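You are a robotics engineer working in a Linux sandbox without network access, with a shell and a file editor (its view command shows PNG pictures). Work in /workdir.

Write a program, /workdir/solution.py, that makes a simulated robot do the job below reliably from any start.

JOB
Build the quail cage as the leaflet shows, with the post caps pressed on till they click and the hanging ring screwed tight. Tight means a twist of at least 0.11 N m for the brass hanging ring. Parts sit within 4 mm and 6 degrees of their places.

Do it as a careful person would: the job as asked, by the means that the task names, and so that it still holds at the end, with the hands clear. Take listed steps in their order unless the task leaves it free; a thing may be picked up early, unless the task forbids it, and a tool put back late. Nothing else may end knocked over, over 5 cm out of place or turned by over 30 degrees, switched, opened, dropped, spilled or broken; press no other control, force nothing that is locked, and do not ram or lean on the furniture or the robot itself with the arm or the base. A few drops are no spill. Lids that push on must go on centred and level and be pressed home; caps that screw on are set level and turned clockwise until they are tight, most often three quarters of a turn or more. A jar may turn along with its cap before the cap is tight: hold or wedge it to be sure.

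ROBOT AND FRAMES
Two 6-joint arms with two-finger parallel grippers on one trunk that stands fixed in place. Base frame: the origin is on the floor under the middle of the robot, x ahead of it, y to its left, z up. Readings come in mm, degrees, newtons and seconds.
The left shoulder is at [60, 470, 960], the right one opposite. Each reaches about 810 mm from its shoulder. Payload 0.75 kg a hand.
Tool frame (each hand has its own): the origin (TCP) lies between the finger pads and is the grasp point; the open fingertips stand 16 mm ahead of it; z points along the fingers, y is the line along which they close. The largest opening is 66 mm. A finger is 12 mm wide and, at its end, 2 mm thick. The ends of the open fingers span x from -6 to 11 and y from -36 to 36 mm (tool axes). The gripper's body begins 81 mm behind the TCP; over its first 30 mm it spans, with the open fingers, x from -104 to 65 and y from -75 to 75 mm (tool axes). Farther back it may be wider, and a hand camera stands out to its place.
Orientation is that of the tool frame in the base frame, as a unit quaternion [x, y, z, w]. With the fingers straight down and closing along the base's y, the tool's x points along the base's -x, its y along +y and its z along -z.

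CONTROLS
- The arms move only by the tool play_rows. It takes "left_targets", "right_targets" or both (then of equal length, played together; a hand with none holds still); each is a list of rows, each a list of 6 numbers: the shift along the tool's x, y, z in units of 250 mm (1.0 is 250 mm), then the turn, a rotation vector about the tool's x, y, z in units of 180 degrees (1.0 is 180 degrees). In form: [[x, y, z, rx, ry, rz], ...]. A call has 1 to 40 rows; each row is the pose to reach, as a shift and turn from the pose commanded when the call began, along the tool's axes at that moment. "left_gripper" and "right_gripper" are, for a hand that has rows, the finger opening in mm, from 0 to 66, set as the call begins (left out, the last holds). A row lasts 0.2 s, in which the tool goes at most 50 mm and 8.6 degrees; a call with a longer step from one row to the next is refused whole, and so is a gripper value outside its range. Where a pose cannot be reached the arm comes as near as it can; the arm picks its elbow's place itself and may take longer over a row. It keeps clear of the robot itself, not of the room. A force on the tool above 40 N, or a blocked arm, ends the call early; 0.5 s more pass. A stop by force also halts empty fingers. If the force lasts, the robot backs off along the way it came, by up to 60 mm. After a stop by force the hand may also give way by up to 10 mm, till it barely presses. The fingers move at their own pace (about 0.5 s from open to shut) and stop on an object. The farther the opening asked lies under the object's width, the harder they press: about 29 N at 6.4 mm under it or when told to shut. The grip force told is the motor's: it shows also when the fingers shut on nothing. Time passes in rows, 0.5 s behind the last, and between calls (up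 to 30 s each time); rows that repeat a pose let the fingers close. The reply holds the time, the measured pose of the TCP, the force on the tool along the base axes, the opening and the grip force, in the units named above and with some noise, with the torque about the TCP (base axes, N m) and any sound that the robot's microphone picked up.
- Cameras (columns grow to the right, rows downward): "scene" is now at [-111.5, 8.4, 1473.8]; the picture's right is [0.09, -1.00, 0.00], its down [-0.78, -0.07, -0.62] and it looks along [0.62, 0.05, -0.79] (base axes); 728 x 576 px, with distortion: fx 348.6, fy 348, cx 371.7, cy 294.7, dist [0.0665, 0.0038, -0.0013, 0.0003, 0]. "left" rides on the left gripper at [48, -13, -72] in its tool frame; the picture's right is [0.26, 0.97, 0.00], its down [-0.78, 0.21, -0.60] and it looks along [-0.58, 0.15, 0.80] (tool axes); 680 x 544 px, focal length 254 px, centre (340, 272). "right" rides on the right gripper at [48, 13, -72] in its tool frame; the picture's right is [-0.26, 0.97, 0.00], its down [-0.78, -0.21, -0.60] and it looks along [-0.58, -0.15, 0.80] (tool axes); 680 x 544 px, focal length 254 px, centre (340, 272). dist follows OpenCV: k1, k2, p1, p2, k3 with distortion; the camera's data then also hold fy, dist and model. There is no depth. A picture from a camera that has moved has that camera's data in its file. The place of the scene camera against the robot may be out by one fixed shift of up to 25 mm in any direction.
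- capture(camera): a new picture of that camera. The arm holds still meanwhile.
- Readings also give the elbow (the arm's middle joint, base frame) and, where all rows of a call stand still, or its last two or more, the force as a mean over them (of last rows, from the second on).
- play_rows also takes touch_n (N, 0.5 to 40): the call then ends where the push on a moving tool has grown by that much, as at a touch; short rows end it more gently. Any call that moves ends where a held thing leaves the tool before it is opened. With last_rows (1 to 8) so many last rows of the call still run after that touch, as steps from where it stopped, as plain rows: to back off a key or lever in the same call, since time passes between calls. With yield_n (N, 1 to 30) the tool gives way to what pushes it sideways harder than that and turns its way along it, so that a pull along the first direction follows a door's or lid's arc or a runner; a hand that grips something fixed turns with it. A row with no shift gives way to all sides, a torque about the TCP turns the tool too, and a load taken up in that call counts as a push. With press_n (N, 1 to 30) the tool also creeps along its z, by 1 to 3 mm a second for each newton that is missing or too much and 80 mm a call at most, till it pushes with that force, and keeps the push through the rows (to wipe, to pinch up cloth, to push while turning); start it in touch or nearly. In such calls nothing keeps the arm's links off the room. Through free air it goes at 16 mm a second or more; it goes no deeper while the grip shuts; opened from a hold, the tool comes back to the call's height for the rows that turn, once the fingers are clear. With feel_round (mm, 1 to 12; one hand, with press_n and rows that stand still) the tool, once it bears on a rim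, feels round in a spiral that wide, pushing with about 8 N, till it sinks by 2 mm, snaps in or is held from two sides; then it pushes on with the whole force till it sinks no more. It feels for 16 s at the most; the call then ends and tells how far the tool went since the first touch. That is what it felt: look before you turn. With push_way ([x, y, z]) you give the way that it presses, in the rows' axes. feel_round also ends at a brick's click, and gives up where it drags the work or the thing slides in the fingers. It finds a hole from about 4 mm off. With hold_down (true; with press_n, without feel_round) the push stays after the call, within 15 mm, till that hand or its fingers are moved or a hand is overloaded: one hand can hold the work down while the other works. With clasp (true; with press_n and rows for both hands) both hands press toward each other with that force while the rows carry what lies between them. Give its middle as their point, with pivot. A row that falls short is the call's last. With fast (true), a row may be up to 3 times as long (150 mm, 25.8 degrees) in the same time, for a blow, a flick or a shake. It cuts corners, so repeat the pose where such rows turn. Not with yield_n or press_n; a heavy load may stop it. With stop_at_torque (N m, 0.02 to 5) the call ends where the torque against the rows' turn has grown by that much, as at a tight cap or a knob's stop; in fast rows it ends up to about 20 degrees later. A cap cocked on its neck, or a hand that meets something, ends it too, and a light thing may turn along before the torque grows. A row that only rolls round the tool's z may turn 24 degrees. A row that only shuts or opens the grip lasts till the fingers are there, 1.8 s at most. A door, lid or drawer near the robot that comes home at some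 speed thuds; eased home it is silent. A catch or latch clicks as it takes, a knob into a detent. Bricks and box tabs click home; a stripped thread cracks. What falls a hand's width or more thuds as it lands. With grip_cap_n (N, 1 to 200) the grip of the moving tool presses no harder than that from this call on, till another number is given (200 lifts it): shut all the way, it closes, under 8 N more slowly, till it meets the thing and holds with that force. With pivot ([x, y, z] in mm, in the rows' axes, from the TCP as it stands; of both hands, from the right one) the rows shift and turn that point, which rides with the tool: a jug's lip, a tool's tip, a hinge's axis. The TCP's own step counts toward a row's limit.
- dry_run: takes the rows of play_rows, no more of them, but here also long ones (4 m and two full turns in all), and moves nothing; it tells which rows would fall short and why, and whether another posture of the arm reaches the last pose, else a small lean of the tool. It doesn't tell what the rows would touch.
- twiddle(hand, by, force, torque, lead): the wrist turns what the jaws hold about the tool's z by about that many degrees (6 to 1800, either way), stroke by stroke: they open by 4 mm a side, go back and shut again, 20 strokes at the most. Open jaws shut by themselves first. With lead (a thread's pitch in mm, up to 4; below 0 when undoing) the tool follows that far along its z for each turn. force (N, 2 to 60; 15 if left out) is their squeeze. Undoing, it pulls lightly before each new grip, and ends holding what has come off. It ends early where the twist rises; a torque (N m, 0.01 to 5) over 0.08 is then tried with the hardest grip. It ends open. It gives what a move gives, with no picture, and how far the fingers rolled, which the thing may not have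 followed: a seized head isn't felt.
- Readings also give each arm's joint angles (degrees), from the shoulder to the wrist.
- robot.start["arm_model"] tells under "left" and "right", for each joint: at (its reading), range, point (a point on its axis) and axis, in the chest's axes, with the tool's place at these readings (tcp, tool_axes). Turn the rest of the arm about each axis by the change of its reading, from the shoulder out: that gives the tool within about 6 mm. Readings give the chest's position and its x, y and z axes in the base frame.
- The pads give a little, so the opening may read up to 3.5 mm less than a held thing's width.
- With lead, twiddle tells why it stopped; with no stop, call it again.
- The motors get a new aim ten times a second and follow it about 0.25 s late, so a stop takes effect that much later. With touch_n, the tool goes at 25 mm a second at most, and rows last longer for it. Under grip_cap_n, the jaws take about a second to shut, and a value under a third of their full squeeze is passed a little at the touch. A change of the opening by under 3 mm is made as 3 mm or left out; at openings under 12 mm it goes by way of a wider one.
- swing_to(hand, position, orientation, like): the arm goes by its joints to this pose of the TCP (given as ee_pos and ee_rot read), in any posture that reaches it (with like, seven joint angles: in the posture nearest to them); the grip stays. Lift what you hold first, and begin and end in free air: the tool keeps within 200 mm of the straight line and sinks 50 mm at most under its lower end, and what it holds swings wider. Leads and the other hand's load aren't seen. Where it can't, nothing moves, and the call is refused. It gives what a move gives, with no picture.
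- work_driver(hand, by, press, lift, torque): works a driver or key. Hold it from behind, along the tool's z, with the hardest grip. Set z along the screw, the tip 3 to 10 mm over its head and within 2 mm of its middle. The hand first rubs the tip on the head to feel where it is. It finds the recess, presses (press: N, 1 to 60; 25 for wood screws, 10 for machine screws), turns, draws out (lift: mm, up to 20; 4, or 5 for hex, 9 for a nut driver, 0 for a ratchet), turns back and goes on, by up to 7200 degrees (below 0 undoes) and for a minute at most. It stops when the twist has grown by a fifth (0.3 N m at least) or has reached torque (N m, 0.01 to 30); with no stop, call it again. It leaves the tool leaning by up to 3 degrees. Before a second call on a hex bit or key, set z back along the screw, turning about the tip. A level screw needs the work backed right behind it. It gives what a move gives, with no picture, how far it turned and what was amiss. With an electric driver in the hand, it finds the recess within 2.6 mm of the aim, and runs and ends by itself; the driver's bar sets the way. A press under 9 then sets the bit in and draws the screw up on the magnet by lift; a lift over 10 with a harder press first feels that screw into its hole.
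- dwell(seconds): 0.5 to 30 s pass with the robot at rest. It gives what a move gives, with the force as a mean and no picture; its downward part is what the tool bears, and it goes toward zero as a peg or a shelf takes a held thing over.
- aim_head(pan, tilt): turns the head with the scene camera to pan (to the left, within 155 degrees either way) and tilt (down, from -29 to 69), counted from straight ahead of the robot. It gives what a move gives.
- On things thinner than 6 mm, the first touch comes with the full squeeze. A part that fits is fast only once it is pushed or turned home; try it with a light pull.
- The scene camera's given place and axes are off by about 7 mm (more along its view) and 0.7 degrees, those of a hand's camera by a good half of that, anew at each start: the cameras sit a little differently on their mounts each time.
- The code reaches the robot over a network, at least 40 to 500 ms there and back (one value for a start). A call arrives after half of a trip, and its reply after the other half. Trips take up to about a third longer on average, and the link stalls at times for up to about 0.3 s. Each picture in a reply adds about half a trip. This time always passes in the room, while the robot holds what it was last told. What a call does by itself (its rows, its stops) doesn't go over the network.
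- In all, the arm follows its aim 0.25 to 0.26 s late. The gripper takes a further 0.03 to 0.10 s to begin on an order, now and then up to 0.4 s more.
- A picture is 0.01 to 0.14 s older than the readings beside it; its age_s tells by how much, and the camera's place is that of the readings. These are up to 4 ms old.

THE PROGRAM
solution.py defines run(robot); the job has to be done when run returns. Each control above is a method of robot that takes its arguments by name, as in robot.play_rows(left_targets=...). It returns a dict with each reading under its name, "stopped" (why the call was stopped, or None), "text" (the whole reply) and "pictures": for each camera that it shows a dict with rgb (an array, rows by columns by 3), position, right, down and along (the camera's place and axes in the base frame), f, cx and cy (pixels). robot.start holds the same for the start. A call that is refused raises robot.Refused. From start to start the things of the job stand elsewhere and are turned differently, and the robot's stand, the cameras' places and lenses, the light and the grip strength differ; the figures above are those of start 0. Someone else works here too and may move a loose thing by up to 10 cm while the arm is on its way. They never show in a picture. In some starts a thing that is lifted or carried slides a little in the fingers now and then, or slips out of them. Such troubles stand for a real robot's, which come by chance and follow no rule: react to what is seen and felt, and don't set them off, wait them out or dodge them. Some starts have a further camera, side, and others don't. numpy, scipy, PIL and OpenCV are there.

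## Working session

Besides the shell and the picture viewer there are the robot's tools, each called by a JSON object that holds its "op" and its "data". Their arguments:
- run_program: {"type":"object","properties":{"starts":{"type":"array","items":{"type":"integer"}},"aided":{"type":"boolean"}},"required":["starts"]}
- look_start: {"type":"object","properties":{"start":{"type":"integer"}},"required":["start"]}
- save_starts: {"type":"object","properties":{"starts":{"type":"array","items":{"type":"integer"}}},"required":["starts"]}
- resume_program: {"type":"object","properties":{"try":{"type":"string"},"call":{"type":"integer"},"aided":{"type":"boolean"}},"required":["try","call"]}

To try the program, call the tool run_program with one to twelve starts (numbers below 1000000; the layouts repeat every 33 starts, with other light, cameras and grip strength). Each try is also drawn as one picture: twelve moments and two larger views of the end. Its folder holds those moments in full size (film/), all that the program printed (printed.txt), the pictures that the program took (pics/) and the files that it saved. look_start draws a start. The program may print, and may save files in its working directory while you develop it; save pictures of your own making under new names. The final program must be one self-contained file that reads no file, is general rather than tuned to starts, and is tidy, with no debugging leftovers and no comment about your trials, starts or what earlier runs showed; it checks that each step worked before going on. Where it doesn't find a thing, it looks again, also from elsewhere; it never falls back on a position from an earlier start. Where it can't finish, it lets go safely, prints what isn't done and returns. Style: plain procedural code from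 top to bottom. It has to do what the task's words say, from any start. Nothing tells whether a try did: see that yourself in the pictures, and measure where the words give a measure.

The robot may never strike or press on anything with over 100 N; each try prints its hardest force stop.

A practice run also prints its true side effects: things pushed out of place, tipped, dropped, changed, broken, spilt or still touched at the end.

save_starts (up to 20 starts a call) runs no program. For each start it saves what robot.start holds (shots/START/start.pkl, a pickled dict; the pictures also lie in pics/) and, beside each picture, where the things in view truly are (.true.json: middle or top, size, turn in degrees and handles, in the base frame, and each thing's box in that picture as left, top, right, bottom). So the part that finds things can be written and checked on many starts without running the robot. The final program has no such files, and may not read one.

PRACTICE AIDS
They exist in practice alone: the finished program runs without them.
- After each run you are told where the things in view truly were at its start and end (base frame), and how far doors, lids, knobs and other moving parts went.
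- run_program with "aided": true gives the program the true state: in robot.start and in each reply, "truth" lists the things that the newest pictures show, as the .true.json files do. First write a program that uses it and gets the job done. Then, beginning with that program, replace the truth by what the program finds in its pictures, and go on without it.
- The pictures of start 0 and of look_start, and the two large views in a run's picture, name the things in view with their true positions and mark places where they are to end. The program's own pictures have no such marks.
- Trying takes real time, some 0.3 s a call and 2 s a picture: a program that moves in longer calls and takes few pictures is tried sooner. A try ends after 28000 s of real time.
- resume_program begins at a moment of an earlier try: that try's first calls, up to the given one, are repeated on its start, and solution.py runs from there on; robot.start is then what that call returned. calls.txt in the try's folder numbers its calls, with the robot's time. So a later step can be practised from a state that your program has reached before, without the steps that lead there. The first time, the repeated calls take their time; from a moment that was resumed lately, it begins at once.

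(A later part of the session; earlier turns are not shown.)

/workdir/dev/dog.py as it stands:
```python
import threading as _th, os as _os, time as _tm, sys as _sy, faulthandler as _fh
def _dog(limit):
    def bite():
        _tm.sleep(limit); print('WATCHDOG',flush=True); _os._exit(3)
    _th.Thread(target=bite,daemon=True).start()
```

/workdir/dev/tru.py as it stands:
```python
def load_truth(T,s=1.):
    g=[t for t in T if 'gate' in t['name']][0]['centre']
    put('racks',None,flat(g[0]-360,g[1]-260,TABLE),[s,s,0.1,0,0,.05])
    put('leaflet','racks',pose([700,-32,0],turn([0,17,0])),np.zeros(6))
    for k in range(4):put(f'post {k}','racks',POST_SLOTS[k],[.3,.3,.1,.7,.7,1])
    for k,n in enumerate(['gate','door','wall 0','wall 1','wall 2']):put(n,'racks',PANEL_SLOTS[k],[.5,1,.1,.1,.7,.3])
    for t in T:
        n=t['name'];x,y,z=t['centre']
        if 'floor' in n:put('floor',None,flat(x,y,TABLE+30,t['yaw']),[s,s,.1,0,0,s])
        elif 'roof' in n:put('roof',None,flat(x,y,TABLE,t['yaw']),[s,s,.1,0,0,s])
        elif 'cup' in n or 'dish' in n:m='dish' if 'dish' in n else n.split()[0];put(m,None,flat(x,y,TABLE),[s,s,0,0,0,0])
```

```bash
cd /workdir; cat src/z_run.py; cat src/d_move.py
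```

```text
# ---------------------------------------------------------------- the whole job

def begin(robot):
    start = robot.start
    W.robot, W.x, W.P, W.bodies, W.arm = robot, np.zeros(0), np.zeros((0, 0)), {}, {}
    W.placed, W.fastened, W.capped, W.post_at, W.rank, W.clicks = [], [], [], {}, 0, 0
    W.pics, W.shares, W.hints, W.rests, W.failed = [], {}, [], {}, {}
    W.shapes, W.grasps, W.dice = make_shapes(), make_grasps(), np.random.default_rng(0)
    W.gain = {camera: np.ones(3) for camera in HANDS + ("scene",)}
    put("trunk", None, np.eye(4), np.zeros(6))
    for hand in HANDS:
        q = joints_read(hand, start)
        mount = inv(forward(hand, q, False)) @ camera_pose(start["pictures"][hand])
        W.arm[hand] = SimpleNamespace(
            q=q, aim=q, way=np.zeros(6, int), lag=LAG.copy(), local_lag=0 * LAG, anchored=False, held=None, grasp=None,
            home=None, job=None, opening=start[hand + "_opening"], lens=lens_of(hand, start["pictures"][hand]),
            mount=mount, offset=new_block(JOINT_OFFSET), play=new_block(JOINT_PLAY))
        put(hand + " base", None, pose(SHOULDER[hand]), [4.5, 4.5, 4, 0.35, 0.35, 0])
        put(hand + " eye", hand, mount, [4.5, 4.5, 5.5, 0.35, 0.35, 0.35])
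    for hand in HANDS:
        fit(develop(hand, start["pictures"][hand]), hand)
        W.arm[hand].lens.hidden = finger_mask(W.arm[hand].lens)


def overview():
    """A picture of the scene camera in which the racks are found; if need be, the head is turned."""
    for pan, tilt in ((None, None), (0, 48), (18, 55), (-18, 55)):
        if pan is not None:
            order("aim_head", pan=pan, tilt=tilt)
        data = capture("scene")
        put("scene eye", None, camera_pose(data), [14, 14, 14, 0.7, 0.7, 0.7])
        pic = develop("scene", data)
        if find_racks(pic):
            return pic
    raise Trouble("the racks are not found")


def survey():
    """Finds all parts, and with them the errors of the arms."""
    for hand in HANDS:
        anchor(hand)
        rise = line(hand, where(hand), lifted(where(hand), 1040 - where(hand)[2, 3]))
        if rise and where(hand)[2, 3] < 1020:
            drive(hand, rise)
        park(hand)
    pic = overview()
    for name in ("roof", "floor"):
        discover(pic, [name])
    hunt(PARTS, [place for name in ("cap", "dish", "blue") for place in blobs(pic, name)], first=HANDS * 3)
    W.site = building_place()


def make_room():
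    """Clears the floor's way. Each arm gets a cap, and the ring goes to the arm that can stand over the roof."""
    hands = {"ring": min(HANDS, key=lambda hand: distance_from(hand, W.site[:3, 3]))}
    for hand in HANDS:
        spare = [cap for cap in CAPS if cap not in hands]
        hands[min(spare, key=lambda cap: distance_from(hand, where(cap)[:3, 3]))] = hand
    for name in sorted(SMALL, key=lambda name: (name in hands, name not in WELLS)):
        with suppress(Trouble):
            attempt(clear_away, name, hands.get(name))
        if holder(name):
            withdraw(holder(name))


def free_hand(hand):
    """After a step that did not work, lets go of what has gone in and takes the hand out of touch."""
    arm = W.arm[hand]
    if arm.held and arm.opening < EMPTY:
        name, arm.held = arm.held, None
        W.hints, W.bodies[name].present = [where(name)[:3, 3]], False
        W.bodies[name].parent = None
    if arm.held and has_entered(arm.job):
        let_go(hand, arm.job, where(arm.held))
    if arm.held and norm((where(arm.held) - home_of(hand))[:3, 3] * [0.3, 0.3, 1]) < 12:
        let_go(hand, home_job(hand), home_of(hand))
    if not arm.held and arm.opening < 60:
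        set_fingers(hand, min(arm.opening + 14, 66))
    if room(hand, angles(hand), tool_balls(hand), solids(without=hand)) < 12:
        up, back = lifted(where(hand), 25), where(hand) @ pose([0, 0, -30])
        ends = [end for end in ((up, back) if arm.held else (back, up)) if line(hand, where(hand), end)]
        if ends:
            slide(hand, ends[0], free=False)
    if not arm.anchored:
        anchor(hand)


def grip_anew(hand):
    """Puts down a part that the hand could not deliver as it holds it. A panel would fall over, so it is only
    stood up between the loosened fingers and taken again."""
    arm, job = W.arm[hand], down_job(hand)
    if job.name == "roof":
        return put_back(hand)
    if job.name not in PANELS:
        return bring(job, None)
    seat = job.seats()[set_down(hand, job)]
    set_fingers(hand, 12)
    slide(hand, seat @ arm.grasp.pose, 0.2, free=False)
    settle(hand, seat @ arm.grasp.pose, TIPS, 1.5, 2)
    set_fingers(hand, 0)
    put(job.name, hand, inv(where(hand)) @ seat, SLID + 0.3)
    slide(hand, lifted(where(hand), 35), 0.2, free=False)


def attempt(step, *arguments):
    """Does a step, with up to five more tries."""
    for count in range(5):
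        try:
            return step(*arguments)
        except Trouble as trouble:
            print("Trying again:", trouble)
        for hand in HANDS:
            with suppress(Trouble):
                free_hand(hand)
                if count % 2 and W.arm[hand].held:
                    grip_anew(hand)
    return step(*arguments)


def build():
    """The steps of the leaflet, in its order."""
    attempt(draw_floor)
    W.placed.append("floor")
    for name in WELLS:
        attempt(place_cup, name)
    for _ in POSTS:
        attempt(place_post)
    for side in ("left", "back", "right"):
        attempt(place_wall, side)
    for name in ("gate", "door"):
        attempt(place_panel, name, "front")
    attempt(place_roof)
    W.clicks = 0
    for _ in CAPS:
        attempt(place_cap)
    attempt(place_ring)


def put_back(hand):
    bring(home_job(hand), None)


def withdraw(hand):
    """Lets go of all that a hand holds, and takes it clear of the cage."""
    arm = W.arm[hand]
    for way in (free_hand, put_back, grip_anew):
        if arm.held:
            with suppress(Trouble):
                way(hand)
    for _ in range(3):
        with suppress(Trouble):
            if arm.held:
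                set_fingers(hand, min(arm.opening + 13, 66))
                W.bodies[arm.held].present, arm.held = False, None
            free_hand(hand)
            return park(hand)
    print(f"Not done: the {hand} hand could not be taken clear")


def run(robot):
    begin(robot)
    try:
        attempt(survey)
        make_room()
        build()
    except Trouble as trouble:
        print(f"Stopped, as {trouble}. Not done:", ", ".join(name for name in PARTS if name not in W.placed))
    for hand in sorted(HANDS, key=lambda side: not W.arm[side].held):
        withdraw(hand)
# ---------------------------------------------------------------- driving the joints

LAG = np.array([[0.15, 0.5, 0.72, 0.15, 0.3, 0.1], [-0.15, -0.1, -0.25, -0.15, -0.2, -0.1]])  # going down, going up
LAG_LOAD = np.array([[0, 0.3, 0, 1.0, 1.2, 0], [0, 0.07, 0, 1.0, 1.2, 0]])  # more degrees for each N m
LAG_ROOF = np.array([0, 0.45, 0.15, 0, 0.1, 0])  # more degrees under the weight of the roof
STILL = np.array([0.025, 0.04, 0.04, 0.1, 0.1, 0.15])  # smaller turns of a joint are not tried
GIVE = np.array([0.13, 0.13, 0.13, 0.7, 0.6, 1.5])  # degrees that a joint gives way for each N m from outside
EVERY = np.arange(6)


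class Trouble(Exception):
    """A step did not work."""


def joints_read(hand, reply):
    """The joint angles of a reply, sharpened by the finer reading of the tool's place."""
    q = np.delete(np.array(reply[hand + "_joint angles"], float), 2)
    tool, points, axes = links(hand, q, False)
    J = speeds(twists(points, axes), tool[:3, 3])
    return q + J.T @ np.linalg.solve(J @ J.T + 4 * np.eye(3), reply[hand + "_ee_pos"] - tool[:3, 3])


def order(control, **arguments):
    """Calls a control of the robot and takes in the readings."""
    try:
        W.reply = getattr(W.robot, control)(**arguments)
    except W.robot.Refused as refusal:
        raise Trouble(f"{control} was refused: {refusal}") from refusal
    heard = "".join(line for line in W.reply["text"].splitlines() if line.startswith("heard"))
    W.clicks += ("snap" in heard or "click" in heard) - ("pop" in heard)
    for hand in HANDS:
        note_joints(hand, joints_read(hand, W.reply))
        W.arm[hand].opening = W.reply[hand + "_opening"]
    return W.reply


def reach(hand, M):
    """Joint angles for a tool pose, or None if there are none within the limits."""
    q = backward(hand, M)
    return q if q is not None and (q > JOINT_LOW).all() and (q < JOINT_HIGH).all() else None


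def lag(hand, q, way):
    """By how much the joints come to rest beside their aim when they last went this way (0 down, 1 up)."""
    arm = W.arm[hand]
    load = LAG_LOAD * weight_on(hand, q) + LAG_ROOF * (arm.held == "roof")
    return (arm.lag + arm.local_lag * fading(q, arm.q) + load)[way, EVERY]


def fading(q, before):
    return np.exp(-np.abs(q - before).sum() / 40)


def effort(hand, path):
    """For each leg of a joint path, the share of a row's longest step that it takes."""
    tools = np.array([forward(hand, q, False) for q in path])
    shift = norm(np.diff(tools[:, :3, 3], axis=0), axis=1)
    swing = np.degrees(norm(np.diff(tools[:, :3, :3], axis=0), axis=(1, 2)) / 2 ** 0.5)
    return np.max([shift / 48, swing / 8.3, np.abs(np.diff(path, axis=0)).max(1) / 12], axis=0)


def play(hand, aims, opening=None, at_once=20, **options):
    """Plays joint aims as rows. Returns False if the robot stopped before their end."""
    arm, tools = W.arm[hand], []
    for last, aim, share in zip([arm.aim, *aims], aims, effort(hand, [arm.aim, *aims])):
        count = int(share) + 1
        tools += [last + (aim - last) * k / count for k in range(1, count + 1)]
    if opening is not None:
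        options[hand + "_gripper"] = float(opening)
    for start in range(0, len(tools), at_once):
        steps = [inv(forward(hand, arm.aim, False)) @ forward(hand, q, False) for q in tools[start:start + at_once]]
        rows = [[*map(float, M[:3, 3] / 250), *map(float, turn_of(M[:3, :3]) / 180)] for M in steps]
        reply = order("play_rows", **{hand + "_targets": rows}, **options)
        arm.aim = tools[start + len(steps) - 1]
        if reply["stopped"]:
            arm.aim, arm.anchored = arm.q.copy(), False
            return False
    return True


def drive(hand, path, pace=0.85, opening=None, free=True):
    """Follows a path of true joint angles, aiming ahead by the lag. In free air the lag is learnt."""
    arm, path = W.arm[hand], np.array([angles(hand), *path])
    along = np.r_[0, np.cumsum(effort(hand, path) + 1e-9)]
    count = int(along[-1] / pace + min(2.0, 4 * along[-1])) + 1
    tempo = np.minimum(np.minimum(np.arange(1, count + 1), np.arange(count, 0, -1)), 3)
    marks = along[-1] * np.cumsum(tempo) / tempo.sum()
    before, last, aim, way, aims = arm.q, arm.q, arm.aim, arm.way, []
    for q in np.array([np.interp(marks, along, column) for column in path.T]).T:
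        wanted = q - joint_error(hand)
        moving = np.abs(wanted - last) > STILL
        way, last = np.where(moving, wanted > last, way), np.where(moving, wanted, last)
        aim = np.where(moving, wanted - lag(hand, wanted, way), aim)
        aims.append(aim)
    arm.way = way
    if not play(hand, aims + [aim], opening):
        raise Trouble(f"the {hand} arm was stopped: {W.reply['stopped']}")
    if norm((where(hand) - forward(hand, path[-1]))[:3, 3]) > 25:
        raise Trouble(f"the {hand} arm is held up")
    arm.local_lag *= fading(arm.q, before)
    expected, reached = forward(hand, arm.aim + lag(hand, arm.q, way), False), forward(hand, arm.q, False)
    if free and norm(turn_of(reached[:3, :3] @ expected[:3, :3].T)) > 2:
        arm.anchored = False
    if free and arm.anchored:
        surprise = np.where(last != before, np.clip(arm.q - arm.aim - lag(hand, arm.q, way), -0.5, 0.5), 0)
        arm.lag[way, EVERY] += 0.15 * surprise
        arm.local_lag[way, EVERY] += 0.5 * surprise
        arm.lag, arm.local_lag = np.clip(arm.lag, LAG - 0.8, LAG + 0.8), np.clip(arm.local_lag, -0.7, 0.7)


def anchor(hand):
    """Makes the robot's aim known again; rows count from it."""
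    arm = W.arm[hand]
    tool = forward(hand, arm.q, False)
    angle = np.radians(turn_of(tool[:3, :3]))
    quaternion = [*(np.sin(norm(angle) / 2) * unit(angle)), np.cos(norm(angle) / 2)]
    arm.aim, arm.anchored = arm.q.copy(), True
    order("swing_to", hand=hand, position=tool[:3, 3].tolist(), orientation=list(map(float, quaternion)),
          like=np.insert(arm.q, 2, 0).tolist())


def set_fingers(hand, opening):
    if not play(hand, [W.arm[hand].aim] * 2, opening):
        raise Trouble(f"the {hand} fingers were stopped: {W.reply['stopped']}")


def press(hand, tool, force):
    """Aims so that the fingertips, at the present height over this pose, press straight down with about this force."""
    q = backward(hand, lifted(tool, (where(hand) - tool)[2, 3]))
    q = angles(hand) if q is None else q
    M, points, axes = links(hand, q)
    lever = np.degrees(speeds(twists(points, axes), carry(M, TIPS[0]))[2]) / 1000
    arm = W.arm[hand]
    arm.way = np.where(np.abs(lever) > 0.05, lever < 0, arm.way).astype(int)
    start, aim = arm.aim, q - joint_error(hand) - lag(hand, q, arm.way) - GIVE * lever * force
    return play(hand, [start + (aim - start) * share for share in (0.25, 0.5, 0.75, 1, 1)])


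def line(hand, start, end):
    """Joint angles along a straight way of the tool, or None if it leaves the arm's reach."""
    count = int(norm((end - start)[:3, 3]) / 12 + norm(turn_of(end[:3, :3] @ start[:3, :3].T)) / 5) + 1
    path = [backward(hand, between(start, end, k / count)) for k in range(1, count + 1)]
    if any(q is None or (q < JOINT_LOW - 6).any() or (q > JOINT_HIGH + 4).any() for q in path):
        return None
    return path


def slide(hand, end, pace=0.3, opening=None, free=True):
    path = line(hand, where(hand), end)
    if path is None:
        raise Trouble(f"the {hand} arm does not reach far enough")
    drive(hand, path, pace, opening, free)


def settle(hand, end, points, tolerance, tries=5):
    """Moves the tool to a pose until the points that it carries (tool frame) are level with their places.
    Returns how far they are still off."""
    for count in range(tries + 1):
        miss = norm((carry(where(hand), points) - carry(end, points)) * [1, 1, 0.4], axis=1).max()
        if miss < tolerance or count == tries:
            return miss
        slide(hand, end)


# ---------------------------------------------------------------- keeping clear

def gaps(world, balls):
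    """Gap between each ball and the nearest solid or the table."""
    offset = balls[:, None, :3] - world.middle
    ball, k = np.nonzero(norm(offset, axis=2) < norm(world.half, axis=1) + balls[:, 3:] + 25)
    local = np.einsum("ni,nij->nj", offset[ball, k], world.axes[k])
    beyond, round_ = np.abs(local) - world.half[k], world.round[k]
    beyond[round_, 0], beyond[round_, 1] = norm(local[round_, :2], axis=1) - world.half[k[round_], 0], -1e3
    least = balls[:, 2] - TABLE
    np.minimum.at(least, ball, norm(np.maximum(beyond, 0), axis=1) + np.minimum(beyond.max(1), 0))
    return least - balls[:, 3]


def ball_gap(some, others):
    return (norm(some[:, None, :3] - others[:, :3], axis=2) - some[:, 3:] - others[:, 3]).min()


def tool_balls(hand, opening=None, loaded=True):
    """Balls round the hand and what it holds, in the tool's frame."""
    arm = W.arm[hand]
    balls = hand_balls(hand, arm.opening if opening is None else opening)
    if arm.held and loaded:
        points = W.shapes[kind(arm.held)].hull
        points = points[np.unique(np.round(points / 18), axis=0, return_index=True)[1]]
        radii = np.full(len(points), 10 if arm.held == "roof" else 3)
        balls = np.vstack([balls, np.c_[carry(inv(where(hand)) @ where(arm.held), points), radii]])
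    return balls


def room(hand, q, on_tool, world, other=None):
    """The arm's least gap to the things and to the other arm's balls. Big balls need more room than small ones."""
    balls = arm_balls(hand, q, on_tool)
    balls[:, 3] *= 1.12
    gap = min(gaps(world, balls).min(), 25.0)
    return gap if other is None else min(gap, ball_gap(balls, other) - 12)


def other_balls(hand):
    other = OTHER[hand]
    return arm_balls(other, angles(other), tool_balls(other))


def strain(q):
    """Grows as the joints near their limits."""
    return np.square(np.maximum(1 - np.minimum(q - JOINT_LOW, JOINT_HIGH - q) / [20, 20, 30, 60, 30, 45], 0)).sum()


def sweep(hand, corners, upright):
    """A dense joint path through these postures. The tool's axis upright (tool frame) keeps pointing up."""
    path = []
    for a, b in zip(corners, corners[1:]):
        count = int((np.abs(b - a) / [2, 2, 2, 5, 5, 7]).max()) + 1
        for k in range(1, count + 1):
            q = a + (b - a) * k / count
            if upright is not None and k < count:
                tool = forward(hand, q)
                lean = cross(tool[:3, :3] @ upright, UP)
                R = turn(np.degrees(np.arcsin(min(norm(lean), 1))) * unit(lean)) @ tool[:3, :3]
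                q = reach(hand, pose(tool[:3, 3] + WRIST * (R[:, 2] - tool[:3, 2]), R))
                if q is None or np.abs(q - (path or [a])[-1]).max() > 25:
                    return None
            path.append(q)
    return path


def detours(hand, q, upright):
    """Postures near q, from which the hand has more room: raised and drawn towards the shoulder."""
    tool = forward(hand, q)
    inward = unit((SHOULDER[hand] - tool[:3, 3]) * [1, 1, 0])
    found = [reach(hand, pose(up * UP + back * inward) @ tool) for up, back in (
        (50, 0), (50, 40), (110, 0), (110, 50), (130, 25), (180, 40), (180, 110), (260, 130), (20, 100))]
    if upright is None:
        found += [q - [0, rise, 0, 0, 0, 0] for rise in (10, 22, 35) if q[1] - rise > JOINT_LOW[1]]
    return [p for p in found if p is not None]


def brink(hand, q):
    """By how much a part that is carried comes nearer to the table's front edge than it should."""
    return max(where("racks")[0, 3] + FRONT_EDGE + 90 - forward(hand, q)[0, 3], 0) if W.arm[hand].held else 0


def route(hand, goal, opening=None, margin=15, steady=WELLS.keys() | {"roof", *POSTS, *PANELS}):
    """A joint path to the goal that keeps the margin from everything, or None. The steady parts stay upright."""
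    arm, start = W.arm[hand], angles(hand)
    world, other = solids(without=hand), other_balls(hand)
    on_tool = tool_balls(hand, max(arm.opening, opening or 0))
    upright = None
    if arm.held in steady and where(arm.held)[2, 2] > 0.9:
        upright = where(arm.held)[:3, 2] @ where(hand)[:3, :3]
    ends = [(forward(hand, q)[:3, 3], min(room(hand, q, on_tool, world, other), 16) - 1) for q in (start, goal)]
    if ends[1][1] < -6:
        return None
    legs = {}

    def clear(a, b):
        key = a.tobytes() + b.tobytes()
        if key not in legs:
            path = sweep(hand, [a, b], upright)
            for k in W.dice.permutation(len(path or ())):
                place = forward(hand, path[k])[:3, 3]
                needed = min([margin] + [gap + 0.15 * norm(place - end) for end, gap in ends])
                if room(hand, path[k], on_tool, world, other) < needed:
                    path = None
                    break
            legs[key] = path
        return legs[key]

    ways = [[a, b] for a in [start] + detours(hand, start, upright) for b in [goal] + detours(hand, goal, upright)]
    ways.sort(key=lambda way: effort(hand, [start, *way, goal]).sum() + sum(brink(hand, q) for q in way) / 12)
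    for way in ways + [[a, (a + b) / 2 + W.dice.normal(size=6) * [20, 15, 15, 25, 20, 25] - [0, 15, 0, 0, 0, 0], b]
                       for a, b in ways]:
        corners = [start, *way, goal]
        if all((q > JOINT_LOW - 6).all() and (q < JOINT_HIGH + 4).all() for q in way) and all(
                clear(a, b) for a, b in zip(corners, corners[1:])):
            return [q for a, b in zip(corners, corners[1:]) for q in clear(a, b)]
    return None


def park(hand):
    """Takes an empty hand out of the way, high up on its own side."""
    goal = reach(hand, pose([330, -SENSE[hand] * 470, 1080], pointing(0, 15)))
    path = route(hand, goal) or route(hand, goal, margin=6)
    if path is None:
        raise Trouble(f"the {hand} arm finds no way back")
    drive(hand, path)


def make_way(hand, tools):
    """Sends the other arm off if it stands near these tool poses."""
    postures = [q for q in (backward(hand, tool) for tool in tools) if q is not None]
    balls = np.vstack([arm_balls(hand, q, tool_balls(hand, 66)) for q in postures])
    if ball_gap(balls, other_balls(hand)) < 22:
        park(OTHER[hand])


def travel(hand, goal, opening=None):
    """Takes the arm to a posture along a clear way, sending the other arm off if it must."""
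    path = route(hand, goal, opening) or route(hand, goal, opening, 10)
    if path is None and not W.arm[OTHER[hand]].held:
        park(OTHER[hand])
        path = (route(hand, goal, opening) or route(hand, goal, opening, 10) or route(hand, goal, opening, 10, WELLS)
                or route(hand, goal, opening, 5) or route(hand, goal, opening, 5, WELLS))
    if path is None:
        raise Trouble(f"the {hand} arm finds no clear way")
    drive(hand, path, 0.55 if W.arm[hand].held else 0.85, opening)
    if not W.arm[hand].anchored:
        anchor(hand)
```

```bash
cd /workdir; cat dev/x1.py; cat build.sh; grep -n "_spoil" -B3 -A16 dev/hook.py | head -80; grep -n "SLID\b\|^SLIP\|^NUDGE" src/*.py | head -20; ls runs | tail -20
```

```text
def rep(hand,tag,T0):
    r=W.reply;W.robot.capture(camera=hand)
    t=[t for t in DV.truth if 'wall' in t['name'] and t['centre'][0]>620]
    a=W.arm[hand]
    print(tag,'tool',off6(where(hand),T0),'F',r[hand+'_force'],'op',a.opening,r[hand+'_finger_force'],'q-aim',(a.q-a.aim)[[1,2,4]].round(1),[(x['centre'],x['tilt'],x['yaw']) for x in t])
def lift(hand,job):
    a=W.arm[hand];T0=home_of(hand)@a.grasp.taken;print('z',T0[:3,2],T0[:3,3]);rep(hand,'start',T0)
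    play(hand,[a.aim]*2,grip_cap_n=14);rep(hand,'capped',T0)
    for h in @STOP@:
        slide(hand,lifted(T0,h),0.2,free=False);rep(hand,h,T0)
    play(hand,[a.aim]*2,grip_cap_n=200);rep(hand,'uncapped',T0)
    raise ValueError
def dev_run(robot):
    DV.quiet=1
    job=panel_job('wall 2','back');c=plan(job);job.mates=[]
    fetch(job,c)
#!/bin/bash
# build.sh            -> final file;  [STOP=..] [QUIET=0] build.sh main.py [checkpoint] -> development build
cd /workdir
if [ -z "$1" ]; then cat src/*.py | sed -e :a -e '/^\n*$/{$d;N;ba' -e '}' > solution.py
else (cat src/*.py dev/dog.py dev/tru.py dev/hook.py; echo "DOG=${DOG:-4500};RESUME='${2:+/workdir/$2}'"; sed "s/@STOP@/$STOP/;s/@QUIET@/${QUIET:-0}/" $1) > solution.py; fi
python3 -m py_compile solution.py
86-wrap_('find_stud',lambda r,b,h,s:say('  find_stud',r,'%.1f > %.1f'%(b,height_over('ring',s))),lambda h,s:height_over('ring',s))
87-wrap_('check_grooves',None,lambda j:j.name in PANELS and j.mates and say('  splay %.1f h %.1f'%(splay(j.mates),height_over(j.name,j.seats()[0]))))
88-DV.spoil=os.urandom(1)[0]<100;DV.rs=0
89:def _spoil(r,b,hand,job,*a):
90-    if job.name=='ring' and job.fasten and DV.spoil:
91-        DV.rs+=1
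92-        if DV.rs==2:
93-            a=os.urandom(1)[0]/40;d=2.6*np.array([np.cos(a),np.sin(a)]);W.x[W.bodies['floor'].block][:2]+=d;say('SPOIL',d)
94:wrap_('sight',_spoil)
95-wrap_('go_on',lambda r,b,*a:say('  go_on %.1f'%r))
96-wrap_('lower',lambda r,b,*a:say('  lowered to %.1f'%r))
97-wrap_('attempt',None,lambda f,*a:ck(f.__name__+' '+' '.join(str(getattr(x,'name',x)) for x in a)))
98-def run(robot):
99-    _dog(DOG);robot=Proxy(robot)
100-    try:
101-        if RESUME:
102-            DV.n,st=pickle.load(open(RESUME,'rb'));vars(W).update(st);W.robot=robot;W.shapes=make_shapes();W.grasps=make_grasps();W.reply=robot.start
103-            for k,v in dict(rests={},fastened=[],capped=[],shares={},pics=[],rank=0,clicks=0,failed={}).items():vars(W).setdefault(k,v)
104-            for a in W.arm.values():vars(a).setdefault('home',None);vars(a).setdefault('job',None)
105-            if 'floor' not in W.placed:W.post_at={};W.site=building_place()
106-        dev_run(robot)
107-        print('FINISHED')
108-    except Exception as e:say(traceback.format_exc());print("END",repr(e))
109-    finally:
110-        pickle.dump(DV.log,open('log.pkl','wb'));ck('end')
src/e_look.py:5:SLIP = np.array([0.8, 0.15, 0.8, 0.4, 1.0, 0.3])  # how a part may shift in the fingers between two looks
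src/e_look.py:6:SLID = np.array([2.5, 0.15, 2.5, 0.4, 3.0, 0.3])  # how well it is known again after a slide along the pads
src/e_look.py:7:NUDGE = np.array([1.0, 1.0, 0.1, 0.1, 0.1, 1.5])  # how a part may shift on the table
src/e_look.py:73:        normal, middle, spread, rest = where(parent)[:3, 1], carry(where(parent), TIPS[0]), (13, 4, 15), SLID
src/g_handle.py:410:        loosen(name, 0.6 * SLID)
src/z_run.py:101:    put(job.name, hand, inv(where(hand)) @ seat, SLID + 0.3)
024_start92
025_start67
026_start100
026_start104
026_start106
026_start107
026_start109
026_start111
026_start114
026_start118
026_start119
026_start123
026_start125
026_start130
027_start107
028_start107
029_start107
030_start107
031_start107
032_start107
```

```bash
cd /workdir; cat src/e_look.py; cat src/b_parts.py | sed -n 1,171p
```

```text
# ---------------------------------------------------------------- looking

PAD_X = 2.7  # the middle of the pads in the tool's frame
TIPS = [(PAD_X, 0, 12)]
SLIP = np.array([0.8, 0.15, 0.8, 0.4, 1.0, 0.3])  # how a part may shift in the fingers between two looks
SLID = np.array([2.5, 0.15, 2.5, 0.4, 3.0, 0.3])  # how well it is known again after a slide along the pads
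NUDGE = np.array([1.0, 1.0, 0.1, 0.1, 0.1, 1.5])  # how a part may shift on the table


def capture(camera):
    data = W.robot.capture(camera=camera)["pictures"][camera]
    if camera in HANDS:
        q = backward(camera, camera_pose(data) @ inv(W.arm[camera].mount), False)
        if q is not None and np.abs(q - W.arm[camera].q).max() < 3:
            note_joints(camera, q)
    return data


def take_pictures(cameras):
    W.pics = [develop(camera, data) for camera, data in [(camera, capture(camera)) for camera in cameras]]


def refit(names):
    """Fits the racks and these bodies to the last pictures. Returns each body's best share of edges found, or None
    where it was not in view; W.shares has them for each camera."""
    names, W.shares = ["racks"] + names, {}
    for pic in W.pics:
        groups = [("racks", [name for name in names if not holder(name)], 5.0)]
        if "floor" in names:
            groups.append(("floor", with_riders("floor"), 1.2))
        for root, group, least_sway in groups:
            view = joint_view(pic, where(pic.eye), group)
            if len(view.u) > 20:
                W.x += search(pic, view, locate(root)[1] - locate(pic.eye)[1], least_sway)
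        cage = with_riders("floor") if "floor" in names else []
        W.shares[pic.camera] = {name: fit(pic, name, aligned=name in cage) for name in names}
    return {name: best_share(name) for name in names}


def best_share(name):
    return max((shares[name] for shares in W.shares.values() if shares.get(name) is not None), default=None)


def group_share(name):
    """The middling share of a body and its riders."""
    shares = [share for share in map(best_share, with_riders(name)) if share is not None]
    return np.median(shares) if shares else None


def holder(name):
    return next((hand for hand in HANDS if W.arm[hand].held == name), None)


def agreement(name):
    """Grows with each edge of a body and its riders that the last pictures show, and falls with each that is not."""
    total = 0.0
    for pic in W.pics:
        view = joint_view(pic, where(pic.eye), with_riders(name))
        if len(view.u):
            offset, clear = edge_offsets(pic, view, 1.0)
            total += np.sum(((clear > 0) & (np.abs(offset) < 1)) - 0.4)
    return total


def slide_plane(name):
    """The plane (x and y of a frame) in which a body may have slid, by how much (mm, mm, degrees), and how well
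    its pose is known once the slide has been found."""
    M, parent = where(name), W.bodies[name].parent
    if parent is None:
        return pose(middle_ball(name, M)[0, :3]), np.array([8, 8, 10]), 2 * NUDGE
    normal, middle, spread, rest = M[:3, 1], M[:3, 3], (breadth(name) / 4, 2, 3), np.ones(6)
    if parent in HANDS:
        normal, middle, spread, rest = where(parent)[:3, 1], carry(where(parent), TIPS[0]), (13, 4, 15), SLID
    down = unit(cross(normal, cross(normal, UP + 1e-3)))
    return pose(middle, np.c_[down, cross(normal, down), normal]), np.array(spread), rest


def slid(name, farther=1):
    """The pose that fits the last pictures best if a body has slid a good way, or None if it has not."""
    (frame, spread, _), views = slide_plane(name), []
    spread, count = spread * [farther, farther, 1], 1500 * farther
    for pic in W.pics:
        view = joint_view(pic, where(pic.eye), with_riders(name))
        edge_on = abs(unit(where(pic.eye)[:3, 3] - frame[:3, 3]) @ frame[:3, 2]) < 0.3
        if len(view.u) >= 12 and not (name in PANELS and edge_on):
            views.append((pic, thinned(view, 130)))
    guesses = W.dice.normal(size=(count, 3)) * W.dice.uniform(0.3, 1.5, (count, 1)) * spread
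    for blur in (4, 2, 2, 1, 1) if views else ():
        guesses[0] = 0
        merit = -0.004 * np.square(guesses / spread).sum(1) - bool(holder(name)) * (np.abs(guesses[:, 0] - 10) > 14)
        cos, sin = np.cos(np.radians(guesses[:, 2:])), np.sin(np.radians(guesses[:, 2:]))
        for pic, view in views:
            x, y, z = carry(inv(frame), view.points).T
            moved = np.stack([cos * x - sin * y + guesses[:, :1], sin * x + cos * y + guesses[:, 1:2], 0 * cos + z], -1)
            u = project(pic, inv(frame) @ where(pic.eye), moved)
            merit += ((edge_scores(pic, view, u, blur) - 0.3) * inside(pic, u)).sum(1) / 130
        best = guesses[np.argsort(-merit)[:12]]
        guesses = np.vstack([guesses[:1], best, np.repeat(best, 25, 0) + 0.6 * blur * W.dice.normal(size=(300, 3))])
    if not views or np.abs(best[0]).max() < 2:
        return None
    return frame @ flat(*best[0, :2], 0, best[0, 2]) @ inv(frame) @ where(name)


def rolled(name):
    """The pose that fits the last picture best if a part on the table has rolled or tipped over."""
    before = belief()
    M = scan(W.pics[-1], name, middle_ball(name, where(name))[0, :3])[1]
    believe(*before)
    W.bodies[name].present = True
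    return M


def fits_poorly(name):
    if name == "floor":
        return not found(group_share(name), 0.62)
    return any(shares[name] is not None and shares[name] < 0.6 for shares in W.shares.values())


def other_poses(name):
    """One after the other, the poses worth trying for a body that may have been jolted, have slid or have rolled."""
    if fits_poorly(name):
        yield where(name)
    if fits_poorly(name) or name != "floor":
        yield slid(name)
    if fits_poorly(name) and name == "floor":
        yield slid(name, 4)
    if name in [*CAPS, "ring"] and W.bodies[name].parent is None and not found(best_share(name), 0.75):
        yield rolled(name)


def look(cameras, names, suspects=()):
    """Takes pictures and fits these bodies. For each of the suspects it also tries other poses."""
    take_pictures(cameras)
    before = belief()
    refit(names)
    for name in suspects:
        for M in other_poses(name):
            if M is not None:
                stayed, score, local = belief(), agreement(name), inv(where(W.bodies[name].parent)) @ M
                believe(*before)
                shift(name, local, slide_plane(name)[2])
                changed = belief()
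                refit(names)
                if found(group_share(name)) and agreement(name) > max(score, 0) * 1.1 + 5:
                    before = changed
                else:
                    believe(*stayed)
    return {name: best_share(name) for name in names}


def found(share, least=0.45):
    return share is not None and share >= least


def unsure(hand):
    """How far (mm) the tool may be from where it is thought to be among the things."""
    J = speeds(locate(hand)[1] - locate("racks")[1], where(hand)[:3, 3])
    return np.trace(J @ W.P @ J.T) ** 0.5


def camera_at(hand, place, target, row, roll):
    """The tool pose that has the camera at this place, seeing the target in this row of its picture."""
    lens, mount = W.arm[hand].lens, W.arm[hand].mount
    ray = unit(mount[:3, :3] @ [0, (row - lens.centre[1]) / lens.f, 1])
    sight = unit(target - place)
    frames = [np.c_[a, unit(cross(a, b)), cross(a, unit(cross(a, b)))]
              for a, b in ((sight, (SHOULDER[hand] - target) * [1, 1, 0] - 300 * UP), (ray, np.array([1.0, 0, 0])))]
    R = frames[0] @ turn([roll, 0, 0]) @ frames[1].T
    return pose(place - R @ mount[:3, 3], R)


def viewpoints(hand, target, world, other, distances=(150, 330), rises=(10, 75), count=28):
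    """Postures, clear of everything, from which the hand's camera sees the target."""
    home, postures = np.degrees(np.arctan2(*(SHOULDER[hand] - target)[1::-1])), []
    on_tool = tool_balls(hand, 66) + [0, 0, 0, 1.5 * unsure(hand)]
    for _ in range(400 + 30 * count):
        azimuth, rise = home + W.dice.uniform(-110, 110), W.dice.uniform(*rises)
        place = target + W.dice.uniform(*distances) * turn([0, 0, azimuth]) @ turn([0, -rise, 0])[:, 0]
        q = reach(hand, camera_at(hand, place, target, W.dice.uniform(110, 240), W.dice.uniform(-180, 180)))
        if q is not None and strain(q) < 1.0 and room(hand, q, on_tool, world, other) > 20:
            postures.append(q)
            if len(postures) == count:
                break
    return postures


def doubt(hand, q, name, M, subject, world, balls):
    """How unsure (mm) the subject's points on a body at the pose M would be after a picture from the posture q."""
    arm = W.arm[hand]
    view = visible_edges(arm.lens, forward(hand, q) @ arm.mount, name, M, world, balls)
    H = information(view, np.minimum(view.contrast / 40, 1)) @ view.row if len(view.u) >= 16 else np.zeros((6, 6))
    spread = inv(inv(subject.sway @ subject.sway.T) + H)
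    levers = [speeds(np.eye(6), point) * [[1], [1], [0.5]] for point in subject.points]
    return np.mean([np.trace(S @ spread @ S.T) for S in levers]) ** 0.5


def subject_at(points, frame, spread):
    """Points to be watched, which may be off by shifts along and turns about the frame's axes."""
    shifts = np.vstack([frame[:3, :3], np.zeros((3, 3))])
    return SimpleNamespace(points=points, sway=np.hstack([shifts, twists(frame[:3, 3], frame[:3, :3].T)]) * spread)


def watch(hand, subjects, busy, moved, afresh):
    """Takes a free hand to where its camera best shows the subjects, if afresh from another side than now. busy
    holds the balls of the other arm in each posture that it will take, first the one in which it is watched."""
    world, taken, now = solids(moved=moved), np.vstack(busy), angles(hand)
    poses = {name: moved.get(name, where(name)) for name in subjects}
    target = np.vstack([subject.points for subject in subjects.values()]).mean(0)
    postures = viewpoints(hand, target, world, taken)
    if W.arm[hand].opening > 60 and room(hand, now, tool_balls(hand), world, taken) > 14:
        postures.append(now)

    def sight(q):
        return unit(((forward(hand, q) @ W.arm[hand].mount)[:3, 3] - target) * [1, 1, 0])

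    def cost(q):
        doubts = [doubt(hand, q, name, poses[name], subject, world, busy[0]) for name, subject in subjects.items()]
        stale = (sight(q) @ sight(now)) ** 2 if afresh else 0.08 * (q is not now)
        return np.mean(doubts) + 0.0004 * np.abs(q - now).sum() + 0.1 * strain(q) + stale

    for q in sorted(postures, key=cost)[:6]:
        if q is now:
            return
        path = route(hand, q, 66)
        if path is not None:
            return drive(hand, path, opening=66)
    park(hand)


# ---------------------------------------------------------------- shapes of the parts

TABLE, FRONT_EDGE = 733.0, 230.0  # the table's height, and its edge in the racks' frame
COLOURS = dict(table=(120, 130, 145), walnut=(108, 75, 58), beech=(165, 138, 102),
               rack=(125, 104, 78), brass=(160, 122, 42), wire=(185, 165, 100), red=(145, 52, 55), teal=(48, 108, 120),
               crimson=(120, 52, 68), yellow=(175, 152, 62), blue=(100, 120, 195), white=(190, 197, 208),
               sand=(185, 165, 135), grit=(138, 140, 148), seed=(140, 108, 45),
               hole=(45, 32, 25), paper=(175, 180, 190), metal=(55, 57, 68))
FLOOR, WELL_DEPTH = 30.0, 14.0
WELLS = {"dish": (0.0, 34.0, 28.6), "blue": (36.0, -40.0, 21.6), "yellow": (-36.0, -40.0, 21.6)}  # x, y, radius
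CUP_RADIUS = {"dish": 28.0, "blue": 21.0, "yellow": 21.0}
CORNER, TENON, POST_TOP, PEG_TOP = 85.0, 14.0, 140.0, 163.0  # a post's heights count from the top of its tenon
GROOVE, SLOT = 6.7, 28.0  # the width of a groove in a post, and the depth of a slot in the rack
PANEL_HEIGHT = {"wall": 139.0, "gate": 46.0, "door": 92.0}
ROOF_PLATE, KNOB_TOP, STUD_TOP = 8.0, 72.0, 84.0
RIB = [(70.8, 14.4), (58.2, 33.5), (37.0, 44.9), (17.2, 49.0)]  # radius, height
CAP_OUTLINE = [(9.7, 0), (9.7, 13), (10.8, 16.5), (9.3, 22), (0.8, 31.5)]  # radius, height
BARREL, EYE_MIDDLE, EYE, WIRE = (11.8, 14.5), 31.3, 14.0, 2.6
QUARTERS = [np.array([x, y, 0.0]) for x, y in ((1, 1), (-1, 1), (-1, -1), (1, -1))]
HOLES = CORNER * np.array(QUARTERS) + ROOF_PLATE * UP  # in the roof
POSTS, CAPS = [f"post {k}" for k in range(4)], [f"cap {k}" for k in range(4)]
PANELS = ["gate", "door", "wall 0", "wall 1", "wall 2"]
SMALL = [*WELLS, "ring", *CAPS]
PARTS = ["floor", "roof", *POSTS, *PANELS, *SMALL]
POST_SLOTS = [flat(395 + 65 * k, -180, 20) for k in range(4)]  # on the racks, whose frame lies on the table
PANEL_SLOTS = [flat(360 + 60 * k, 260, 6, 90) for k in range(5)]


def edge_rows(points, along, out, one, two, colour, beyond=None):
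    """Edge samples: place, direction, way out, the two faces' normals, colour inside, colour outside or 0."""
    columns = (points, along, out, one, two, COLOURS[colour], COLOURS[beyond] if beyond else (0, 0, 0))
    return np.hstack([np.broadcast_to(np.asarray(c, float), np.shape(points)) for c in columns])


def spaced(length, step):
    count = max(2, int(length / step))
    return ((np.arange(count) + 0.5) / count - 0.5) * (length - min(2.0, 0.2 * length))


def box_edges(middle, size, colour, step=6.0):
    rows, axes = [], np.eye(3)
    for k in range(3):
        for a, b, _ in QUARTERS:
            one, two = a * axes[k - 1], b * axes[k - 2]
            points = middle + (one + two) * size / 2 + spaced(size[k], step)[:, None] * axes[k]
            rows.append(edge_rows(points, axes[k], one + two, one, two, colour))
    return np.vstack(rows)


def spokes(count, phase=0.0):
    a = (np.arange(count) + phase) * 2 * np.pi / count
    return np.stack([np.cos(a), np.sin(a), 0 * a], 1)


def circle_edges(middle, radius, colour, beyond, count=24, face=UP):
    out = spokes(count)
    return edge_rows(middle + radius * out, cross(UP, out), out, face, -face, colour, beyond)


def lathe_edges(outline, colour, step=2.5):
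    """Edges of a turned body whose outline is given as (radius, height) from the bottom up."""
    outline = np.array([(0, outline[0][1]), *outline, (0, outline[-1][1])], float)
    slopes = unit(np.diff(outline, axis=0))
    rows, out = [], spokes(48)
    for k in range(1, len(outline) - 1):
        rim = spokes(int(np.clip(3 * outline[k, 0], 6, 48)))
        one, two = (dz * rim - dr * UP for dr, dz in slopes[k - 1:k + 1])
        rows.append(edge_rows(outline[k, 0] * rim + outline[k, 1] * UP, cross(UP, rim), one + two, one, two, colour))
    for k in range(1, len(outline) - 2):
        dr, dz = slopes[k]
        one, two = (dz * spokes(48, phase) - dr * UP for phase in (-0.5, 0.5))
        for t in spaced(norm(outline[k + 1] - outline[k]), step):
            r, z = (outline[k] + outline[k + 1]) / 2 + t * slopes[k]
            rows.append(edge_rows(r * out + z * UP, dr * out + dz * UP, one + two, one, two, colour))
    return np.vstack(rows)


def eye_edges():
    rows, across = [], np.array([0.0, 1.0, 0.0])
    for out in spokes(28)[:, [0, 2, 1]]:
        if out[2] > -0.8:
            normal, one, two = (spokes(16, phase)[:, :2] @ [out, across] for phase in (0, -0.5, 0.5))
            rows.append(edge_rows(EYE_MIDDLE * UP + EYE * out + WIRE * normal, cross(out, across), normal, one, two,
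                                  "wire"))
    return np.vstack(rows)


def rib_edges():
    """The edges of the ribs on the roof's dome."""
    rows = []
    for out in spokes(8):
        bends, across = [r * out + z * UP for r, z in RIB], cross(UP, out)
        for a, b in zip(bends, bends[1:]):
            along, top = unit(b - a), cross(across, unit(b - a))
            points = (a + b) / 2 + spaced(norm(b - a), 6)[:, None] * along
            rows += [edge_rows(points + 1.55 * side, along, side, top, -top, "beech", "crimson")
                     for side in (across, -across)]
    return np.vstack(rows)


def post_edges():
    """The corners of a post, its ends beside the grooves, and the lips of the grooves."""
    rows, heights = [], np.arange(2.0, POST_TOP, 5)[:, None] * UP
    for out in spokes(4):
        side, ribs = cross(UP, out), np.array([-9.5, -7.5, -5.5, 5.5, 7.5, 9.5])[:, None]
        rows.append(edge_rows(11 * (out + side) + heights, UP, out + side, out, side, "walnut"))
        rows.append(edge_rows(11 * out + ribs * side, side, out - UP, out, -UP, "walnut"))
        rows.append(edge_rows(11 * out + ribs[[0, 1, 4, 5]] * side + POST_TOP * UP, side, out + UP, out, UP, "walnut"))
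        rows += [edge_rows(11 * out + GROOVE / 2 * lip + heights[1:-3:2], UP, lip, out, -out, "hole", "walnut")
                 for lip in (side, -side)]
    return np.vstack(rows)


def shape(boxes=(), lathes=(), marks=(), plain=(), drums=(), hollow=()):
    """A shape from boxes (middle, size, colour), turned bodies (outline, colour) and further edges. Of plain
    boxes and drums no edges are looked for, and hollow boxes can be seen through. The shape's solids are
    rows of middle, half size, roundness, opacity and colour; its hull is a cloud of points on its outside.
    When it has tipped over, it is told by the outline of its first drum."""
    solids = [[*m, *np.divide(s, 2), 0, opaque, *COLOURS[c]]
              for some, opaque in ((boxes, 1), (plain, 1), (hollow, 0)) for m, s, c in some]
    for outline, colour in [*lathes, *drums]:
        radius, low, high = max(r for r, _ in outline), outline[0][1], outline[-1][1]
        solids.append([0, 0, (low + high) / 2, radius, radius, (high - low) / 2, 1, 1, *COLOURS[colour]])
    rows = [box_edges(np.array(m, float), np.array(s, float), c) for m, s, c in boxes]
    rows += [lathe_edges(*body) for body in lathes] + list(marks)
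    unseen = [box_edges(np.array(m, float), np.array(s, float), c) for m, s, c in plain]
    hull = np.vstack(rows + unseen + [lathe_edges(*body) for body in drums])[:, :3]
    edges = np.vstack(rows + [np.zeros((0, 21))])
    tipped = np.vstack([lathe_edges(*drums[0]), edges[edges[:, 18:].any(1)]]) if drums else edges
    return SimpleNamespace(solids=np.array(solids), edges=edges, tipped=tipped, hull=hull)


def make_shapes():
    shapes = {}
    marks = [circle_edges([x, y, 0], r, "hole", "walnut") for x, y, r in WELLS.values()]
    for corner in QUARTERS:
        for out in spokes(4):
            points = CORNER * corner + 7.1 * out + spaced(12, 3.5)[:, None] * cross(UP, out)
            marks.append(edge_rows(points, cross(UP, out), out, UP, -UP, "hole", "walnut"))
    shapes["floor"] = shape([((0, 0, -FLOOR / 2), (210, 210, FLOOR), "walnut")], marks=marks)
    for name, colour, filling in (("dish", "white", "sand"), ("blue", "blue", "grit"), ("yellow", "yellow", "seed")):
        r = CUP_RADIUS[name]
        rim = [circle_edges(32 * UP, r - 0.4, colour, None, 48), circle_edges(32 * UP, r - 3, filling, colour, 36),
               circle_edges(0 * UP, r - 0.6, colour, "table", 60, -UP)]
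        collar = [(r + 2, WELL_DEPTH), (r + 2, WELL_DEPTH + 2)]  # hides the edge of the well
        shapes[name] = shape(drums=[([(r, 0), (r, 31.5)], colour), (collar, colour)], marks=rim)
    shapes["post"] = shape(lathes=[([(4.8, POST_TOP), (4.8, PEG_TOP - 3.5), (2.5, PEG_TOP)], "beech")],
                           marks=[post_edges()], plain=[((0, 0, POST_TOP / 2), (22, 22, POST_TOP), "walnut"),
                                                        ((0, 0, -TENON / 2), (13, 13, TENON), "walnut")])
    for name, colour in (("wall", "beech"), ("gate", "red"), ("door", "teal")):
        h = PANEL_HEIGHT[name]
        shapes[name] = shape([((0, 0, z), (156, 6, 12), colour) for z in (6, h - 6)]
                             + [((x, 0, h / 2), (12, 6, h - 24), colour) for x in (-72, 72)],
                             plain=[((0, 0, h / 2), (132, 3, h - 24), "beech")])
    shapes["roof"] = shape([((0, 0, ROOF_PLATE / 2), (200, 200, ROOF_PLATE), "walnut")],
                           [([(12.5, 48), (12.5, KNOB_TOP)], "walnut"), ([(2.7, KNOB_TOP), (2.7, STUD_TOP)], "brass")],
                           [circle_edges(hole, 5.5, "hole", "walnut", 12) for hole in HOLES] + [rib_edges()],
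                           drums=[([(r, ROOF_PLATE), (r, z)], "crimson") for r, z in ((67, 22), (54, 36), (36, 47))])
    shapes["cap"] = shape(lathes=[(CAP_OUTLINE, "brass")], marks=[circle_edges(UP, 4.9, "hole", "brass", 16, -UP)])
    shapes["ring"] = shape(lathes=[([(BARREL[0], 0), BARREL], "brass")], marks=[eye_edges()],
                           hollow=[((0, 0, EYE_MIDDLE), (2 * (EYE + WIRE), 2 * WIRE, 2 * (EYE + WIRE)), "brass")])
    blocks = [((slot[0, 3] + x, 260 + y, 20), (6, 18, SLOT), "rack") for slot in PANEL_SLOTS for x in (-7, 7)
              for y in (-70, 70)]
    shapes["racks"] = shape([((492.5, -180, 10), (255, 40, 20), "rack")]
                            + [((480, 260 + y, 3), (300, 18, 6), "rack") for y in (-70, 70)], plain=blocks)
    shapes["leaflet"] = shape(plain=[((10, 0, 142), (20, 430, 284), "paper")])
    shapes["trunk"] = shape(plain=[((0, 0, 790), (370, 1200, 100), "metal")]
                            + [((40, y, 870), (200, 170, 140), "metal") for y in (-470, 470)])
    return shapes
```

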